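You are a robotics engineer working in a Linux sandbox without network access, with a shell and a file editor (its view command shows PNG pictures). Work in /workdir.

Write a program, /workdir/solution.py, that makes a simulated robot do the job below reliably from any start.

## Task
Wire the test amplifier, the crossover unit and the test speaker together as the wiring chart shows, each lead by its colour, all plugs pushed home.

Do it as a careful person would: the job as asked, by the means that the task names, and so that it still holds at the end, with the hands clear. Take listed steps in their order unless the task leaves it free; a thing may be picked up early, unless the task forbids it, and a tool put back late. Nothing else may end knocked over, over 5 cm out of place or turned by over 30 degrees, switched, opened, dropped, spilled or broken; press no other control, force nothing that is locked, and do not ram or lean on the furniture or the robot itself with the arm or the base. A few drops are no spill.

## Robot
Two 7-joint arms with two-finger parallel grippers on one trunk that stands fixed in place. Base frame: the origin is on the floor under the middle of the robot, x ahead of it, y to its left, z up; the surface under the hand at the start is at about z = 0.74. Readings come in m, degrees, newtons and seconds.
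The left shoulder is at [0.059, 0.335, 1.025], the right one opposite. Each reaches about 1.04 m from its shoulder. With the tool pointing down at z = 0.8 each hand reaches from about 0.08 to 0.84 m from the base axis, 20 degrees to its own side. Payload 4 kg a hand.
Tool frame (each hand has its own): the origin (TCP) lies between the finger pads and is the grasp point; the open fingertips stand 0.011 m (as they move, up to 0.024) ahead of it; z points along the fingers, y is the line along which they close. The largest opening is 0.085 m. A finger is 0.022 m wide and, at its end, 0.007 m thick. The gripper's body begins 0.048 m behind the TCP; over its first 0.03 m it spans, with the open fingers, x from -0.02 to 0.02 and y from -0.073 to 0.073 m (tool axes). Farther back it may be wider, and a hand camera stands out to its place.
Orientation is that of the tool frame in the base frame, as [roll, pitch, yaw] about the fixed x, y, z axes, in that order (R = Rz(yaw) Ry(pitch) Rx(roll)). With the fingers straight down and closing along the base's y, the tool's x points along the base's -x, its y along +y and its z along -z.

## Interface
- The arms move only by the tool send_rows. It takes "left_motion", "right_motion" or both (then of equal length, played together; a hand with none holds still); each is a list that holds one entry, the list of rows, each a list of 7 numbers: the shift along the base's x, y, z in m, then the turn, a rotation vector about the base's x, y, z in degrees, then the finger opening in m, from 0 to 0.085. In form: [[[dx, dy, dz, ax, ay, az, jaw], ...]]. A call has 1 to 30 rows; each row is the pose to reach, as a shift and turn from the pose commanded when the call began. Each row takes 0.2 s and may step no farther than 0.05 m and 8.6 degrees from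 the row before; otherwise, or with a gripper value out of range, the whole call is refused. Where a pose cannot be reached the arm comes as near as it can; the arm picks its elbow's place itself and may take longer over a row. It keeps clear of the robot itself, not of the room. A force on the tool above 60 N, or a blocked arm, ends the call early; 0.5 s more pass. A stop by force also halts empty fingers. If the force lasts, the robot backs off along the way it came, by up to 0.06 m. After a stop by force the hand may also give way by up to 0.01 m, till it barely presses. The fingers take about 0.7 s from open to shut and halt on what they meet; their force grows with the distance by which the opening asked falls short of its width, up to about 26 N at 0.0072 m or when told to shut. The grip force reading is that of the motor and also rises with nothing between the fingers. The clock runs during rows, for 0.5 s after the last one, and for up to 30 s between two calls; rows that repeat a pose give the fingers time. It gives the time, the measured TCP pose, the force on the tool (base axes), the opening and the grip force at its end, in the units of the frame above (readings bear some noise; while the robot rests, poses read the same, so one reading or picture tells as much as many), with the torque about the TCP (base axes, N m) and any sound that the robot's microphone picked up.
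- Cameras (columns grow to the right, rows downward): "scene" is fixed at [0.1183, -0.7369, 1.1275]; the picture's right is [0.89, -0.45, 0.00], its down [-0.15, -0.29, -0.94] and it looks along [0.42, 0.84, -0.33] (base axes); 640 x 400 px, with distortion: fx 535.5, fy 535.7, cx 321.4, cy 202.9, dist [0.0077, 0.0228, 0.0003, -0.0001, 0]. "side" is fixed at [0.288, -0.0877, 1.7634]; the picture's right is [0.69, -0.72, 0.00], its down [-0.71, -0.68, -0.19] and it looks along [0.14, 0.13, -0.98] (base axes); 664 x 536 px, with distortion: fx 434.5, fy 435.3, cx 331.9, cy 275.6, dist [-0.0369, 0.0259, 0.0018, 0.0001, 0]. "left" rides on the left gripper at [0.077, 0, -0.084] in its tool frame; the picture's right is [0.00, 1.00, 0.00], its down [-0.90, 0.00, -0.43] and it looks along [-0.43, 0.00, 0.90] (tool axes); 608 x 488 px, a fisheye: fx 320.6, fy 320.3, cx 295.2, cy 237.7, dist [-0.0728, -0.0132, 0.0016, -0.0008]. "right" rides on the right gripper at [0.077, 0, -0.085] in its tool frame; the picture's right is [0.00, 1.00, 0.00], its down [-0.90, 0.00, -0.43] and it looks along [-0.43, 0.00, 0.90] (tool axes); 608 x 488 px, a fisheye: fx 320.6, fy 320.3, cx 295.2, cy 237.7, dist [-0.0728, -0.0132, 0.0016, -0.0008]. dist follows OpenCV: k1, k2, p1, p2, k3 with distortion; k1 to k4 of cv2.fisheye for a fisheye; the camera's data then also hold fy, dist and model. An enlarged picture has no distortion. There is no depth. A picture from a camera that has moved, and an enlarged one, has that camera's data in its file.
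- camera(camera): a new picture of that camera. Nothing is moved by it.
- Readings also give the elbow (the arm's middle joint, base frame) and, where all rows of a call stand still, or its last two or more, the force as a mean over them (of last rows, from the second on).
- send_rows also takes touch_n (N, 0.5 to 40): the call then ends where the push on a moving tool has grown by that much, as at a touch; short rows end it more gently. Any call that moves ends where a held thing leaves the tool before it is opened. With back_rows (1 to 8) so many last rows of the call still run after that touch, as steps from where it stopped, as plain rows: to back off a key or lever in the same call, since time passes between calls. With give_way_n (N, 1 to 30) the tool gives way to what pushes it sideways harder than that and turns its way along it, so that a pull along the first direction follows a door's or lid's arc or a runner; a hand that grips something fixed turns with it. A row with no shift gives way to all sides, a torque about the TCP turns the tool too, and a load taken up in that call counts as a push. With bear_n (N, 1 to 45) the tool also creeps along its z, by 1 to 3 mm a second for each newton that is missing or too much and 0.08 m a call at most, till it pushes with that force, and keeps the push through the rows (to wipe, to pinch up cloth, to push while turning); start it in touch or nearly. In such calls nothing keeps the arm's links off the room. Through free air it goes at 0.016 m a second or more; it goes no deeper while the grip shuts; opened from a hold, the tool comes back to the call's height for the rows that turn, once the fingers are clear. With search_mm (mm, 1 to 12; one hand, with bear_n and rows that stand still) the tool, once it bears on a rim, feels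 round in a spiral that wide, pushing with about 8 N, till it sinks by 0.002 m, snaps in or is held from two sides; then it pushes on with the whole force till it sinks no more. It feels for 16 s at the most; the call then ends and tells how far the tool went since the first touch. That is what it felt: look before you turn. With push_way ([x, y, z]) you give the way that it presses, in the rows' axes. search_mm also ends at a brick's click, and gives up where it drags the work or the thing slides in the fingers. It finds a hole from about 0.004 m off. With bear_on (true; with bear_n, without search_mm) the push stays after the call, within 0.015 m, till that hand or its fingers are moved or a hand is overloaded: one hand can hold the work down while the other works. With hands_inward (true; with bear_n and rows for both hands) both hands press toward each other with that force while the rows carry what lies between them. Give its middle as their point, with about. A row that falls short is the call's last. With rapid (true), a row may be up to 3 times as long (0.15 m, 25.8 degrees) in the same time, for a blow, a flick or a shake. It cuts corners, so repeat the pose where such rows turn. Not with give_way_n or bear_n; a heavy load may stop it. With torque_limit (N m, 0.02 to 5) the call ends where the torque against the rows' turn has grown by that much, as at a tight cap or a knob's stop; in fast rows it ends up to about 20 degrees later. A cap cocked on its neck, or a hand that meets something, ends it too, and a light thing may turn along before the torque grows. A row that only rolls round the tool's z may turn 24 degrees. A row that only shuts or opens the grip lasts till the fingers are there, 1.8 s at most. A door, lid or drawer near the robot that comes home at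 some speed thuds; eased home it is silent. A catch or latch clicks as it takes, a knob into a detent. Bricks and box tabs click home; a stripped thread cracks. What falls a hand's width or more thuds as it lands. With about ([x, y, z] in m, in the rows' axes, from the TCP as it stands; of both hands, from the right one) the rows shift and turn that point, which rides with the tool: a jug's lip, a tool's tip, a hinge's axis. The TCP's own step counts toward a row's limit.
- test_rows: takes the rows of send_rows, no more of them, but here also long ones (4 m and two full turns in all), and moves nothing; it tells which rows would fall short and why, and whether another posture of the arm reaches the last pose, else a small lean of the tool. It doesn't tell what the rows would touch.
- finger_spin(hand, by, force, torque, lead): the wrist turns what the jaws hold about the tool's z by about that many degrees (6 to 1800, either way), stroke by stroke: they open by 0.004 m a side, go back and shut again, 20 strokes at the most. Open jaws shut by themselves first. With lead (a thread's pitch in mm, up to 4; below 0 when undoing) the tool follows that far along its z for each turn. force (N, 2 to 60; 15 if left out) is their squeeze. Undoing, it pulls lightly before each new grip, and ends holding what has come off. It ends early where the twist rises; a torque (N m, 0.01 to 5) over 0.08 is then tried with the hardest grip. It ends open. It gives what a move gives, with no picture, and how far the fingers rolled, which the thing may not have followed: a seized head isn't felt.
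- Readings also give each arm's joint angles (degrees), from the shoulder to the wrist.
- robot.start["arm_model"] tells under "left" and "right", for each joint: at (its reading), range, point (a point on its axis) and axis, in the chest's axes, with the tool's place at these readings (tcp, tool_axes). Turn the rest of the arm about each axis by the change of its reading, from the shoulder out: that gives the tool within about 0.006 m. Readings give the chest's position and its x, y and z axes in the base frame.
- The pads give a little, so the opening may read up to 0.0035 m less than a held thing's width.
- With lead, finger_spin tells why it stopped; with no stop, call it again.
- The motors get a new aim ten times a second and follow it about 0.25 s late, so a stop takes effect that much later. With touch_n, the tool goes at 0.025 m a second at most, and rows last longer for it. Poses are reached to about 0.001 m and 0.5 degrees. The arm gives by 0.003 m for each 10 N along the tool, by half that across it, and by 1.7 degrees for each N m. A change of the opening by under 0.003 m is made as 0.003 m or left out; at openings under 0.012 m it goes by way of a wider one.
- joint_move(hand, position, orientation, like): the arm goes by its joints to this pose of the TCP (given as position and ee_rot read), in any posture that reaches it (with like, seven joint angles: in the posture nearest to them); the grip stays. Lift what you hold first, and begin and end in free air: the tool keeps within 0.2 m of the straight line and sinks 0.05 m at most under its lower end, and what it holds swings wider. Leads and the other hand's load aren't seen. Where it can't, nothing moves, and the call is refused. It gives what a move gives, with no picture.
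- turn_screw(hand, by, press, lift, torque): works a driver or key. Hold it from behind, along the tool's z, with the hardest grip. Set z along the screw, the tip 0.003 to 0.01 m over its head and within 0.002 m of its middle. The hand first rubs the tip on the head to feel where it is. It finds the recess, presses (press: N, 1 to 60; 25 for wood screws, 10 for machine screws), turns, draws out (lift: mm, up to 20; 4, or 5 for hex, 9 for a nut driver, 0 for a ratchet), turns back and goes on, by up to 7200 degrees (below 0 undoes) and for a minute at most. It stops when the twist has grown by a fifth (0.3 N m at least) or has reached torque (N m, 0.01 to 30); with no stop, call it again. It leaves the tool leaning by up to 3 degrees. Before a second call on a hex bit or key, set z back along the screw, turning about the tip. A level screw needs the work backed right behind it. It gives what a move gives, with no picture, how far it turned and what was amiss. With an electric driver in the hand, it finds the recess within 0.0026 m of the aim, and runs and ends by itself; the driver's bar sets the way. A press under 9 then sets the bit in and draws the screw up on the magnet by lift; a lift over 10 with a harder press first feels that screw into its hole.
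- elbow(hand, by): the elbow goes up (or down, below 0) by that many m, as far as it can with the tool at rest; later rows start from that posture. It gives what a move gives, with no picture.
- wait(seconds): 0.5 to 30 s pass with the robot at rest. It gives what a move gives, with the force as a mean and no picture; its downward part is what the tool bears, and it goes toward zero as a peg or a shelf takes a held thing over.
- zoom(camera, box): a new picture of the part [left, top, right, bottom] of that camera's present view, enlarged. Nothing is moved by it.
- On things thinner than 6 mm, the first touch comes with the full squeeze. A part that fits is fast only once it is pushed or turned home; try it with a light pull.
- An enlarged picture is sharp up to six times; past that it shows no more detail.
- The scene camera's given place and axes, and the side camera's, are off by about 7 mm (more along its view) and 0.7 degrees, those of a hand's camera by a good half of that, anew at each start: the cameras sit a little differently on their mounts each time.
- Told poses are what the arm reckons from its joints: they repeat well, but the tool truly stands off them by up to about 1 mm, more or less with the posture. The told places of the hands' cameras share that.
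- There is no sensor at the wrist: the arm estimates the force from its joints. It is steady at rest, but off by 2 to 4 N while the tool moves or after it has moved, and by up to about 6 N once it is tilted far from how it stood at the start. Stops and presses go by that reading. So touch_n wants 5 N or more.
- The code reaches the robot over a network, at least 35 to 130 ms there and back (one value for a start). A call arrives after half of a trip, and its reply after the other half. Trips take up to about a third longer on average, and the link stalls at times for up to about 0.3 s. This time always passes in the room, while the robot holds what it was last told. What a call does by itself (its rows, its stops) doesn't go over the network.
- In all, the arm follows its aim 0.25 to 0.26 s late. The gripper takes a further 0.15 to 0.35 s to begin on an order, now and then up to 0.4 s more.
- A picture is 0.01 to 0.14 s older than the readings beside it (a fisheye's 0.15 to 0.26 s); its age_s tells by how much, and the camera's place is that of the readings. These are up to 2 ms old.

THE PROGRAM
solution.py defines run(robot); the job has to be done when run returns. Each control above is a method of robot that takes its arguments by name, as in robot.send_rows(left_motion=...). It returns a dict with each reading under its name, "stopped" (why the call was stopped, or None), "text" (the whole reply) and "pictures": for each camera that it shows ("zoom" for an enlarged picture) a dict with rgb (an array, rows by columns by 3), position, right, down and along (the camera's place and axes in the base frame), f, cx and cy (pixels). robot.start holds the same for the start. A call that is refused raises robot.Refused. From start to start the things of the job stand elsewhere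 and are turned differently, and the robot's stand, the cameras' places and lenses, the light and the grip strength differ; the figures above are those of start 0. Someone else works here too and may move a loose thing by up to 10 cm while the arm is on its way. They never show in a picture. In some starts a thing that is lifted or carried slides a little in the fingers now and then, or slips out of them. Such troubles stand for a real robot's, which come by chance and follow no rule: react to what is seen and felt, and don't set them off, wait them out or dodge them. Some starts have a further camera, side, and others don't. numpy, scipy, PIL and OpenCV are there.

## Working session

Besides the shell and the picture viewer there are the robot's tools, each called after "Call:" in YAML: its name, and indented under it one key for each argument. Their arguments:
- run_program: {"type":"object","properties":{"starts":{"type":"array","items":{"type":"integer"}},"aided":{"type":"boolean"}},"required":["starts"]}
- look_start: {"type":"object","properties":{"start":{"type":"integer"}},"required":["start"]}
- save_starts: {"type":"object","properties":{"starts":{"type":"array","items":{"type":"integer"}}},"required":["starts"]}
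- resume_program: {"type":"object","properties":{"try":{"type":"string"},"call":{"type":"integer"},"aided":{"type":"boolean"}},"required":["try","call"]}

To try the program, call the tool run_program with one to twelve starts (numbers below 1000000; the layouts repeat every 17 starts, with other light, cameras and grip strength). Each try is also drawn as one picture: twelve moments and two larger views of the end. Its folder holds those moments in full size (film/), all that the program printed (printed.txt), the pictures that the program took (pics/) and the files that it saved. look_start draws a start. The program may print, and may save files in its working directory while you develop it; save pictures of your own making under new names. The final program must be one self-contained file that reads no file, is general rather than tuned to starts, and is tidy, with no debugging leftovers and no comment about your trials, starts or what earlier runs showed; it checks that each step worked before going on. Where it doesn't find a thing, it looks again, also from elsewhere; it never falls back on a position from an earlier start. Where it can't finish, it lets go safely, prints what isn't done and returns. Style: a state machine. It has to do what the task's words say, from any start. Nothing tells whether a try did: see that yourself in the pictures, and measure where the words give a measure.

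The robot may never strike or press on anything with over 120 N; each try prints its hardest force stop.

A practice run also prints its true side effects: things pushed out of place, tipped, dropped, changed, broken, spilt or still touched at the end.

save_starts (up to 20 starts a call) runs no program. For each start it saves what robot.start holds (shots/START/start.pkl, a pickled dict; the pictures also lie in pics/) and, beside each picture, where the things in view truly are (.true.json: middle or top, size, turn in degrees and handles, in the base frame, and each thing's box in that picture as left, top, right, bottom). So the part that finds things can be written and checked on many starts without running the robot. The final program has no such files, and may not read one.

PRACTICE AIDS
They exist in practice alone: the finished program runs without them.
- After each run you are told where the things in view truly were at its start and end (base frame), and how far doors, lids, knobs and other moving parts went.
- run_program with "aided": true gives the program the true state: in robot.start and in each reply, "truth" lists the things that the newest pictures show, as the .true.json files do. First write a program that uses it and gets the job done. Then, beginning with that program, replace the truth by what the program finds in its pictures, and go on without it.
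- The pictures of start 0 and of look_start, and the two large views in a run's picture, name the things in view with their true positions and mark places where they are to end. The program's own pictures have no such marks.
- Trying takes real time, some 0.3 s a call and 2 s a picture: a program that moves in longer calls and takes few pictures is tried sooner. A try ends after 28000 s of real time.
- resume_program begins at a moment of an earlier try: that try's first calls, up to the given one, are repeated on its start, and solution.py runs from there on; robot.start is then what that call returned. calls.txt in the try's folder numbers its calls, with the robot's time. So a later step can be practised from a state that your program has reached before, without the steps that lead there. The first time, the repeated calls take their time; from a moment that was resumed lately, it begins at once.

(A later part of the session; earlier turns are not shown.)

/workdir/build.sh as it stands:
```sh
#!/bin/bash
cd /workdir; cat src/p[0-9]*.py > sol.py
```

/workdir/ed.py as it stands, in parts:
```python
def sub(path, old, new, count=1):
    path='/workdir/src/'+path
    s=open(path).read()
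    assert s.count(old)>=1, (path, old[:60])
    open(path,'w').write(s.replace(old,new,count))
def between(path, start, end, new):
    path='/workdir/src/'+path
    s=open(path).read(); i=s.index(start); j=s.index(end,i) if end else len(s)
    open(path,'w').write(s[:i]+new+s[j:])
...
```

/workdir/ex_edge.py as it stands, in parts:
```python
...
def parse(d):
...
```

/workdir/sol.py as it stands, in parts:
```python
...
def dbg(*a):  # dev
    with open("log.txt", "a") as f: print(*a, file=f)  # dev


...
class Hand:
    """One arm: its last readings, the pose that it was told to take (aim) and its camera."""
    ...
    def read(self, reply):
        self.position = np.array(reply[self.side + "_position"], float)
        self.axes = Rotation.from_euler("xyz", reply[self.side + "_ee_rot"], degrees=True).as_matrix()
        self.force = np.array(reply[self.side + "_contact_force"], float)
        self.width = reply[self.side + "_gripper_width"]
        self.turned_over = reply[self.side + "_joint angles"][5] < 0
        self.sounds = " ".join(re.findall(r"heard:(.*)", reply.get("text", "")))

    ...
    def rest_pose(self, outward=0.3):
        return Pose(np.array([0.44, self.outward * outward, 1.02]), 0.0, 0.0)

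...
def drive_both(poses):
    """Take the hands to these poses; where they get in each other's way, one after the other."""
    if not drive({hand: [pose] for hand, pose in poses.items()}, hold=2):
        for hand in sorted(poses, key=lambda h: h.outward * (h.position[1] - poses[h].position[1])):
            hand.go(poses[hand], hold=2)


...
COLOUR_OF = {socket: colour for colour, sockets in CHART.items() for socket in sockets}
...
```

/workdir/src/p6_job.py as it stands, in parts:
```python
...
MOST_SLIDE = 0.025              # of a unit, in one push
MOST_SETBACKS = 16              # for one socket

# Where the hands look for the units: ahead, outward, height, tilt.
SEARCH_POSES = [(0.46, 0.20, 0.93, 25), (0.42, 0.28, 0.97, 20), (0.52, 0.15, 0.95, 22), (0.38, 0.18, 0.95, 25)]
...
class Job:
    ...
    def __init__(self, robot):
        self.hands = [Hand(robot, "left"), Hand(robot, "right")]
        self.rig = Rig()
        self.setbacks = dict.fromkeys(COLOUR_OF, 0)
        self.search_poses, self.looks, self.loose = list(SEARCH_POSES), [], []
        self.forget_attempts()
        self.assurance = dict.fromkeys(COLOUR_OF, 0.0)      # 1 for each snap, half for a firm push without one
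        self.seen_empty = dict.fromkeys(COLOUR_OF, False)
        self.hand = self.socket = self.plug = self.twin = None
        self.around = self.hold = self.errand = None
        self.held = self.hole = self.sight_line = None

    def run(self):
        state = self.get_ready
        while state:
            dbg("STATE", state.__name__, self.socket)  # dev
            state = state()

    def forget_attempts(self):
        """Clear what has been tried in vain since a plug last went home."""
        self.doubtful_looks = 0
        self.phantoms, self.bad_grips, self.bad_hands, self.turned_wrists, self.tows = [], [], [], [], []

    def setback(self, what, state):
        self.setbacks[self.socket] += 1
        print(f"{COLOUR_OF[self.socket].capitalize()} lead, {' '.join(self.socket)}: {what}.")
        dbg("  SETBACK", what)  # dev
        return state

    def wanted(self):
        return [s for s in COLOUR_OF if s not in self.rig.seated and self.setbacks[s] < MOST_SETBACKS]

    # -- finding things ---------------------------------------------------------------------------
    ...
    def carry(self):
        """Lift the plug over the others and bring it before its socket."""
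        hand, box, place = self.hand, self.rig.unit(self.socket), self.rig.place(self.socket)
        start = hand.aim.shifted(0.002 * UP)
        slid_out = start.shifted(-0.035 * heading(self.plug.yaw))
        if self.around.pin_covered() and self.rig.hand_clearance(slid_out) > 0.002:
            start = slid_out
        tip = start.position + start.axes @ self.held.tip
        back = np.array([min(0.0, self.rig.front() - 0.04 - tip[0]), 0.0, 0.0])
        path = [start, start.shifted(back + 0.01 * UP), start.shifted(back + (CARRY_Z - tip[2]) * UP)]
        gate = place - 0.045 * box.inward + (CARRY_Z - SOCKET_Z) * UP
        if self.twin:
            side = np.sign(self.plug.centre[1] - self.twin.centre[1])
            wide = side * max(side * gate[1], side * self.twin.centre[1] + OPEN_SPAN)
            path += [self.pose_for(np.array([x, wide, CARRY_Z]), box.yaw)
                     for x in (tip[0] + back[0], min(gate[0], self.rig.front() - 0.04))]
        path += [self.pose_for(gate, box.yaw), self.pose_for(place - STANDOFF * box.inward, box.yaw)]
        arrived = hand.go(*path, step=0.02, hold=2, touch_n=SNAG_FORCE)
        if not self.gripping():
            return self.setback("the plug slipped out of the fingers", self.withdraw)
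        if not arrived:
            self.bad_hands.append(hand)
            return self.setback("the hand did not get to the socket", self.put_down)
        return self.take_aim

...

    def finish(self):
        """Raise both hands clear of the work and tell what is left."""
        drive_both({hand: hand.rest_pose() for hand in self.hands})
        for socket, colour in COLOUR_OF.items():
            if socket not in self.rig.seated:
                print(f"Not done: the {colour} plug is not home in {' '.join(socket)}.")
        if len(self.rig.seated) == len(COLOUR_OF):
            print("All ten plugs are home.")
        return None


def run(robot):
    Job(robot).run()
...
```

```bash
cd /workdir; grep -c "STATE turn_wrist_over" runs/026_*/log.txt; grep -c "STATE pass_over" runs/026_*/log.txt; python3 summ.py runs/026_start*
```

```text
runs/026_start120/log.txt:1
runs/026_start121/log.txt:1
runs/026_start122/log.txt:1
runs/026_start123/log.txt:1
runs/026_start124/log.txt:1
runs/026_start125/log.txt:1
runs/026_start120/log.txt:1
runs/026_start121/log.txt:1
runs/026_start122/log.txt:1
runs/026_start123/log.txt:0
runs/026_start124/log.txt:1
runs/026_start125/log.txt:0
===== runs/026_start120 t 550.2 All ten plugs are home.

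   
    x IN- L(0.491,0.148,7);    a MINUS L(0.498,0.196,34);
   s COM: R(0.485,-0.018,-38) q0.99 m3 lo-2/30 c0.0
    s COM R(0.485,-0.018,-38);
   x COM: R(0.502,-0.017,58) q1.0 m5 lo-2/30 c0.0 slid ok18.04
    a PLUS L(0.438,0.248,-26);    x IN+ R(0.417,0.199,-49);
   x LOW: R(0.445,-0.180,11) q0.86 X-0.019,-0.015 m8 HI1/24 c4.79 !the plug is passed to the other hand; <stopped in row 7 (right hand): the force on the to> <stopped in row 6 (right hand): the force on the to>

   x LOW: R(0.454,-0.086,9) q0.95 X-0.018,-0.009 m9 TOW 11.03 -0.13 !the plug has to be drawn into the open; <stopped in row 3 (right hand): the held thing left> <stopped in row 1 (right hand): the force on the to>

   x LOW: R(0.456,-0.085,12) q0.91 X-0.02,-0.012 m10 TOW 6.17 0.016 !the plug has to be drawn into the open; <stopped in row 7 (right hand): the force on the to> <stopped in row 5 (right hand): the force on the to>
    s TWEETER R(0.532,-0.128,9);    x HIGH R(0.544,-0.067,26);
   x LOW: R(0.434,-0.091,13) q0.99 X-0.0,0.005 m13 TOW 2.63 -0.018 !the plug has to be drawn into the open;
    s WOOFER R(0.443,-0.221,-14);    x LOW R(0.414,-0.045,70);
===== runs/026_start121 t 709.6 All ten plugs are home.

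   
    s TWEETER R(0.578,-0.083,22);
   x HIGH: R(0.556,-0.044,19) q0.99 m2 lo-2/30 c0.0
    x HIGH R(0.556,-0.043,19);    x IN- L(0.569,0.206,12);    a MINUS L(0.566,0.258,21);
   x LOW: R(0.596,-0.177,-44) q1.0 m6 TOW 5.5 -0.105 !the plug has to be drawn into the open; <stopped in row 1 (right hand): the force on the to>

   x LOW: R(0.539,-0.157,-28) q1.0 m7 TOW 7.38 -0.13 !the plug has to be drawn into the open;

   x LOW: R(0.522,-0.162,-19) q0.99 m8 TOW 7.86 -0.018 !the plug has to be drawn into the open; <stopped in row 5 (right hand): the force on the to>
    x IN+ L(0.569,0.325,-18);    a PLUS L(0.586,0.371,38);
   x LOW: R(0.522,-0.161,-20) q0.99 m11 TOW 7.61 -0.018 !the plug has to be drawn into the open; <stopped in row 5 (right hand): the force on the to>

   s COM: R(0.580,0.084,-16) q0.99 m12 lo-6/24 c0.7 !the plug is passed to the other hand;
    s COM R(0.512,-0.003,-40);
   x COM: L(0.523,0.129,74) q0.87 m14 lo1/24 c1.95 slid ok21.83

   x LOW: R(0.522,-0.161,-20) q0.99 m15 TOW 8.28 -0.13 !the plug has to be drawn into the open;

   s WOOFER: R(0.503,-0.128,14) q1.0 m16 TOW 6.64 0.016 !the plug has to be drawn into the open; <stopped in row 6 (right hand): the force on the to>

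   s WOOFER: R(0.503,-0.127,12) q1.0 m17 TOW 8.22 -0.13 !the plug has to be drawn into the open;

   s WOOFER: R(0.459,-0.108,-8) q0.98 X0.009,0.012 m18 TOW 2.99 -0.04 !the plug has to be drawn into the open;

   s WOOFER: R(0.470,-0.115,6) q0.98 X-0.005,-0.001 m19 TOW 3.06 -0.05 !the plug has to be drawn into the open;
    x LOW L(0.436,-0.022,34);
   s WOOFER: R(0.450,-0.183,-75) q1.0 m21 lo-2/30 c0.0 slid ok19.26

===== runs/026_start122 t 481.3 All ten plugs are home.

   
    a MINUS L(0.538,0.093,1);
   x IN-: L(0.578,0.046,-12) q0.97 m2 lo-2/30 c0.0 !the plug is passed to the other hand; <stopped in row 13 (left hand): the force on the to>

   x IN-: L(0.478,0.003,-43) q0.79 m3 HI-2/30 c2.63

   x IN-: L(0.478,0.003,-44) q0.79 m4 HI-2/30 c2.67 ok17.47
    x LOW R(0.513,-0.259,2);    s WOOFER R(0.514,-0.302,-51);    s TWEETER R(0.518,-0.220,10);    x HIGH R(0.527,-0.156,17);
   x COM: R(0.507,-0.038,-57) q0.99 m9 lo-2/30 c0.0 slid ok20.74

   s COM: R(0.497,-0.153,-54) q0.96 X-0.009,-0.001 m10 TOW 3.51 0.016 !the plug has to be drawn into the open;
    s COM R(0.519,-0.170,-64);    x IN+ L(0.464,0.155,-8);    a PLUS L(0.477,0.210,53);
===== runs/026_start123 t 526.2 All ten plugs are home.

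   
    x HIGH R(0.541,-0.036,-11);
   s TWEETER: R(0.566,-0.122,-30) q0.97 m2 TOW 2.06 -0.025 !the plug has to be drawn into the open;

   s TWEETER: R(0.562,-0.105,-31) q0.96 m3 lo-2/30 c0.03
    s TWEETER R(0.563,-0.105,-31);    s COM R(0.590,0.012,18);    x COM L(0.568,0.036,63);    a MINUS L(0.547,0.177,3);    x IN- L(0.554,0.123,-38);
   x IN+: L(0.581,0.330,-7) q0.97 m9 HI-2/30 c2.11 ok20.02
    a PLUS L(0.587,0.376,43);
   x LOW: R(0.535,-0.145,14) q0.72 X-0.024,-0.003 m11 TOW 3.72 -0.065 !the plug has to be drawn into the open;

   x LOW: R(0.553,-0.272,-2) q1.0 m12 TOW 4.76 -0.075 !the plug has to be drawn into the open;
    x LOW R(0.536,-0.256,-11);    s WOOFER R(0.497,-0.210,-76);
===== runs/026_start124 t 481.5 All ten plugs are home.

   
    s TWEETER R(0.552,-0.179,9);
   x HIGH: R(0.531,-0.135,32) q0.99 m2 lo-2/30 c0.0
    x HIGH R(0.531,-0.135,32);    x IN- R(0.529,0.017,25);
   a MINUS: L(0.533,0.078,22) q0.96 m5 lo-2/30 c0.0 !the plug is passed to the other hand;
    a MINUS L(0.465,0.075,55);    x LOW R(0.533,-0.382,16);    s WOOFER R(0.502,-0.357,-55);    s COM R(0.517,-0.069,15);
   x COM: R(0.465,-0.020,76) q1.0 m10 lo1/30 c1.6 slid ok20.0
    x IN+ L(0.482,0.172,-13);    a PLUS L(0.495,0.217,53);
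===== runs/026_start125 t 418.5 All ten plugs are home.

   
    x HIGH R(0.510,-0.106,-9);    s TWEETER R(0.526,-0.176,-27);    s COM R(0.485,-0.044,-22);
   x COM: L(0.481,-0.024,53) q1.0 m4 lo-2/30 c0.0
    x COM L(0.481,-0.023,53);    a MINUS L(0.532,0.149,-2);    x IN- L(0.532,0.098,-22);    x IN+ L(0.517,0.267,16);    a PLUS L(0.503,0.313,48);    x LOW R(0.446,-0.213,11);    s WOOFER R(0.452,-0.250,-69);
```

View /workdir/runs/026_start121/film.png

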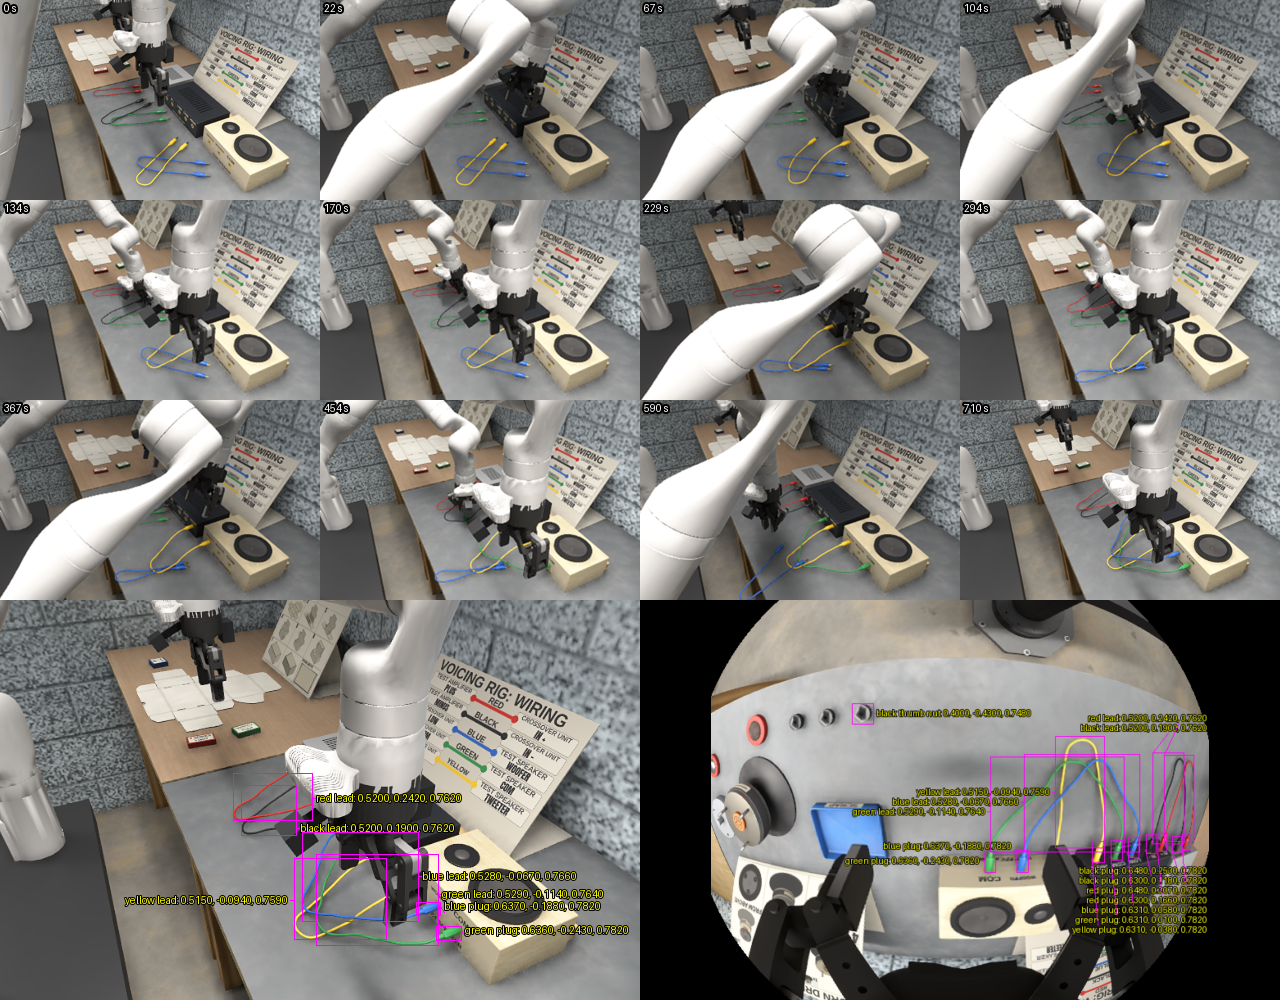

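```bash
cd /workdir && cp -r src src_v6 && cat ed.py && python3 - <<'EOF'
from ed import *
sub(J, '''MOST_SETBACKS = 16              # for one socket
''', '''MOST_SETBACKS = 16              # for one socket
MOST_REFUSALS = 8
''')
sub(J, '''        self.hands = [Hand(robot, "left"), Hand(robot, "right")]
''', '''        self.robot = robot
        self.hands = [Hand(robot, "left"), Hand(robot, "right")]
''')
between(J, '''    def run(self):
        state = self.get_ready''', '''    def forget_attempts(self):''', '''    def run(self):
        state, refusals = self.get_ready, 0
        while state and refusals < MOST_REFUSALS:
            dbg("STATE", state.__name__, self.socket)  # dev
            try:
                state = state()
            except self.robot.Refused as refusal:
                print(f"A call was refused: {refusal}")
                refusals += 1
                state = self.put_down if self.held else self.withdraw if self.hand else self.survey
        self.report()

    def report(self):
        for socket, colour in COLOUR_OF.items():
            if socket not in self.rig.seated:
                print(f"Not done: the {colour} plug is not home in {' '.join(socket)}.")
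        if len(self.rig.seated) == len(COLOUR_OF):
            print("All ten plugs are home.")

''')
between(J, '''    def finish(self):''', '''def run(robot):''', '''    def finish(self):
        """Raise both hands clear of the work."""
        drive_both({hand: hand.rest_pose() for hand in self.hands})
        return None


''')
sub(J, '''"the hand did not get to the socket", self.put_down)''', '''"the hand did not get to the socket", self.put_down_and_relocate)''')
EOF
sed -n 15,62p src/p6_job.py; tail -20 src/p6_job.py | cut -c1-150
```

```text
def sub(path, old, new, count=1):
    path='/workdir/src/'+path
    s=open(path).read()
    assert s.count(old)>=1, (path, old[:60])
    open(path,'w').write(s.replace(old,new,count))
def between(path, start, end, new):
    path='/workdir/src/'+path
    s=open(path).read(); i=s.index(start); j=s.index(end,i) if end else len(s)
    open(path,'w').write(s[:i]+new+s[j:])
B,S,G,H,P,J='p1_base.py p2_sock.py p3_plug.py p4_hand.py p5_plan.py p6_job.py'.split()
MOST_REFUSALS = 8

# Where the hands look for the units: ahead, outward, height, tilt.
SEARCH_POSES = [(0.46, 0.20, 0.93, 25), (0.42, 0.28, 0.97, 20), (0.52, 0.15, 0.95, 22), (0.38, 0.18, 0.95, 25)]
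# Where the cameras look for plugs: before the panels, outward from their middle.
OVERVIEWS = [(0.11, 0.17), (0.20, 0.15), (0.08, 0.28), (0.22, 0.30)]


class Job:
    """The state machine: each state does one step, checks it, and returns the next state."""

    def __init__(self, robot):
        self.robot = robot
        self.hands = [Hand(robot, "left"), Hand(robot, "right")]
        self.rig = Rig()
        self.setbacks = dict.fromkeys(COLOUR_OF, 0)
        self.search_poses, self.looks, self.loose = list(SEARCH_POSES), [], []
        self.forget_attempts()
        self.assurance = dict.fromkeys(COLOUR_OF, 0.0)      # 1 for each snap, half for a firm push without one
        self.seen_empty = dict.fromkeys(COLOUR_OF, False)
        self.hand = self.socket = self.plug = self.twin = None
        self.around = self.hold = self.errand = None
        self.held = self.hole = self.sight_line = None

    def run(self):
        state, refusals = self.get_ready, 0
        while state and refusals < MOST_REFUSALS:
            dbg("STATE", state.__name__, self.socket)  # dev
            try:
                state = state()
            except self.robot.Refused as refusal:
                print(f"A call was refused: {refusal}")
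                refusals += 1
                state = self.put_down if self.held else self.withdraw if self.hand else self.survey
        self.report()

    def report(self):
        for socket, colour in COLOUR_OF.items():
            if socket not in self.rig.seated:
                print(f"Not done: the {colour} plug is not home in {' '.join(socket)}.")
        if len(self.rig.seated) == len(COLOUR_OF):
            print("All ten plugs are home.")

    def forget_attempts(self):
        """Clear what has been tried in vain since a plug last went home."""
        self.doubtful_looks = 0
        self.phantoms, self.bad_grips, self.bad_hands, self.turned_wrists, self.tows = [], [], [], [], []

        if self.go_over(self.hold.pose(self.plug, self.hand)) and self.close_on_plug():
            self.push_home()
        elif self.hand.width < 0.006:
            self.rig.seated.remove(self.socket)
            return self.setback("the plug is not in the socket", self.withdraw)
        return self.release

    def finish(self):
        """Raise both hands clear of the work."""
        drive_both({hand: hand.rest_pose() for hand in self.hands})
        return None


def run(robot):
    Job(robot).run()
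def dev_map(a, n=[0]):  # dev
    b = a.bench; im = b.view.sample(b.view.rgb, b.grid)[..., ::-1].copy(); im[~b.seen] //= 2  # dev
    k = np.round((a.things - b.corner) / b.cell).astype(int); im2 = im.copy(); im2[k[:, 1], k[:, 0]] = (255, 0, 255); k = np.round((a.solids - b.corne
    for p in np.round((np.vstack([a.cord, a.plug.tip, a.plug.centre])[:, :2] - b.corner) / b.cell).astype(int): cv2.circle(im2, (int(p[0]), int(p[1]))
    n[0] += 1; cv2.imwrite("map%02d.png" % n[0], np.hstack([np.rot90(im[::-1]), np.rot90(im2[::-1])])); dbg("  map", n[0])  # dev
```

```bash
cd /workdir && cat > final.sh <<'EOF'
#!/bin/bash
cd /workdir; ./build.sh; grep -v '# dev$' sol.py > solution.py
EOF
chmod +x final.sh && ./final.sh && cat > lint.py <<'EOF'
import ast, re, sys, builtins
src=open('solution.py').read(); tree=ast.parse(src)
names=[n.id for n in ast.walk(tree) if isinstance(n,ast.Name) and isinstance(n.ctx,ast.Load)]
attrs=[n.attr for n in ast.walk(tree) if isinstance(n,ast.Attribute) and isinstance(n.ctx,ast.Load)]
stored={n.id for n in ast.walk(tree) if isinstance(n,ast.Name) and isinstance(n.ctx,ast.Store)}
defs={n.name for n in ast.walk(tree) if isinstance(n,(ast.FunctionDef,ast.ClassDef))}
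args={a.arg for n in ast.walk(tree) if isinstance(n,ast.arguments) for a in n.args+n.kwonlyargs+([n.vararg] if n.vararg else [])+([n.kwarg] if n.kwarg else [])}
imps={(a.asname or a.name) for n in ast.walk(tree) if isinstance(n,(ast.Import,ast.ImportFrom)) for a in n.names}
print('undefined',set(names)-stored-defs-args-imps-set(dir(builtins)))
print('unused globals/imports',[x for x in stored|imps if x not in names and x not in attrs])
print('unused defs',[x for x in defs if x not in names and x not in attrs])
sattrs={n.attr for n in ast.walk(tree) if isinstance(n,ast.Attribute) and isinstance(n.ctx,ast.Store)}
print('unused attrs',[x for x in sattrs if x not in attrs])
for f in ast.walk(tree):
    if isinstance(f,ast.FunctionDef):
        ld={n.id for n in ast.walk(f) if isinstance(n,ast.Name) and isinstance(n.ctx,ast.Load)}
        st={n.id for n in ast.walk(f) if isinstance(n,ast.Name) and isinstance(n.ctx,ast.Store)}|{a.arg for a in f.args.args}
        u=st-ld-{'_','self'}
        if u: print('unused local',f.name,u)
for i,l in enumerate(src.split('\n'),1):
    if len(l)>130: print(i,len(l))
print(len(src.split('\n')),'lines'); print(re.findall(r'.*\b(?:dbg|dev|open\(|imwrite|trial|start \d)\b.*',src))
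print('triple blank', '\n\n\n\n' in src)
EOF
python3 lint.py
```

```text
undefined {'refusal'}
unused globals/imports ['_', 'RING_RADIUS']
unused defs ['__init__']
unused attrs []
1020 137
1066 133
1124 132
1527 136
1663 lines
[]
triple blank False
```

```bash
cd /workdir && awk 'length>120{print FNR": "length": "$0}' solution.py | cut -c1-200; grep -n RING_RADIUS solution.py
```

```text
322: 129:         return ({box.name: Unit(box.name, box.middle + 0.001 * s[:3], box.yaw + s[3]) for box, s in zip(units.values(), shifts)},
362: 127:             misses = np.array([min(own - guess.socket(other), key=np.linalg.norm) for other, own in marks.items() if len(own)])
496: 121:         profile = sample(sight.channels, pixels[:, None] + offsets[:, None] * self.normals[:, None])[rows, :, self.kinds]
524: 121:         x = least_squares(lambda x: np.append(edges.residuals(guess.nudged(x * spread)), x), x, method="lm", xtol=1e-3).x
679: 123:         return Pose(self.position + share * (other.position - self.position), self.tilt + share * (other.tilt - self.tilt),
885: 122:         return [box.corners() for box in self.units.values()] + [b for plug in self.seated_plugs() for b in plug.blocks()]
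1015: 121:         own = self.outline(plug, 0.002) | (cKDTree(self.cord[:, :2]).query(cells, distance_upper_bound=0.01)[0] < 0.0052)
1020: 137:         solid = cv2.morphologyEx(taken.astype(np.uint8), cv2.MORPH_OPEN, (ring_kernel(0, 0.005, bench.cell, 5) > 0).astype(np.uint8)) > 0
1026: 130:         flanks = [along[layers[plug.colour] & ~own & ~solid & (np.abs(along) < 0.025) & (np.abs(side * across - 0.0105) < 0.0015)]
1035: 129:         stations = [PLUG_TAIL, PLUG_REAR - 0.003, PLUG_REAR, PLUG_FRONT + margin, PLUG_FRONT + margin + 0.001, PLUG_TIP + margin]
1066: 133:         holds = [(cost + extra + 200 * abs(aside) + self.crowding(offset, plug.points([offset, aside, 0]), plug.yaw, opening, floor),
1068: 121:                  for offset, cost in GRIP_OFFSETS.items() for opening, extra in OPENINGS.items() for floor in (LOW, HIGH)
1091: 124:                 cost = (OPENINGS[opening] + 40 * abs(s) + (not on_plug) + abs(askew) / 20 + abs(start.yaw) / 200 + 4 * again
1096: 121:             path = self.rig.room_to_grip(start) and self.tow_path(hand, replace(start, opening=shut_to), ahead, s, tried)
1112: 127:             taut = any(np.linalg.norm(end - twin.tail) > CORD_LENGTH + offset - 0.04 for twin in rig.seated_plugs(plug.colour))
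1114: 129:                 cost = (600 * distance + self.area(self.solids, slid, yaw_of(end - slid), 0.0, np.linalg.norm(end - slid), 0.025)
1116: 125:                         + np.mean([self.cramp(moved(plug.centre, share), plug.yaw + share * swing) for share in (0.7, 1.0)]))
1124: 132:         return (self.area(self.things, centre, yaw, -0.025, 0.035, 0.02) + self.area(self.solids, centre, yaw, -0.035, 0.045, 0.032)
1208: 126:         self.look_for_rings({hand: Pose(np.array([ahead, hand.outward * outward, height]), tilt, 0.0) for hand in self.hands})
1251: 127:             marks = {label: np.vstack([rings] + [plug.points([PLUG_TIP - PIN_DEPTH, 0, 0]) for plug in level.plugs(home.colour)
1252: 129:                                                  if abs(wrap(plug.yaw - box.yaw)) < 25 and (box.name, label) in self.rig.seated])
1258: 122:                     self.seen_empty[box.name, label] = np.any(np.linalg.norm(rings - found.socket(label), axis=1) < 0.005)
1276: 121:         moves = [(cost + 0.15 * max(0, self.setbacks[socket] - 2) + 3 * max(0.0, 0.8 - plug.quality), plug, socket, twin)
1294: 122:         cords = {plug: seen_in[plug].follow_cord(plug) for plug in distinct(seen_in)[:len(self.rig.open_sockets(colour))]}
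1300: 125:             return (sum(hand.strain(Hold(0.0, 0.0).pose(plug, hand)) - 0.1 * hand.outward * plug.centre[1] for plug in plugs)
1316: 122:         seen = max((fit_plug(sight, guess, [0.003, 0.003, 0.001, 6, 1, 1]) for guess in guesses), key=lambda p: p.quality)
1325: 123:         if self.hold and seen.quality > 0.6 and all(np.linalg.norm((seen.centre - p)[:2]) > 0.004 for p in self.bad_grips):
1527: 136:                             [[along, 0, 0, 0, pitch, 0] for along in np.arange(-0.009, 0.01, 0.003) for pitch in (0, -12, 12, -25, 25)])
1556: 126:                 hand.go(hand.aim, hold=4, pressing=True, bear_n=10, search_mm=3 * (attempt - 1), push_way=box.inward.tolist())
38:RING_RADIUS, HOLE_RADIUS = 0.009, 0.0024
```

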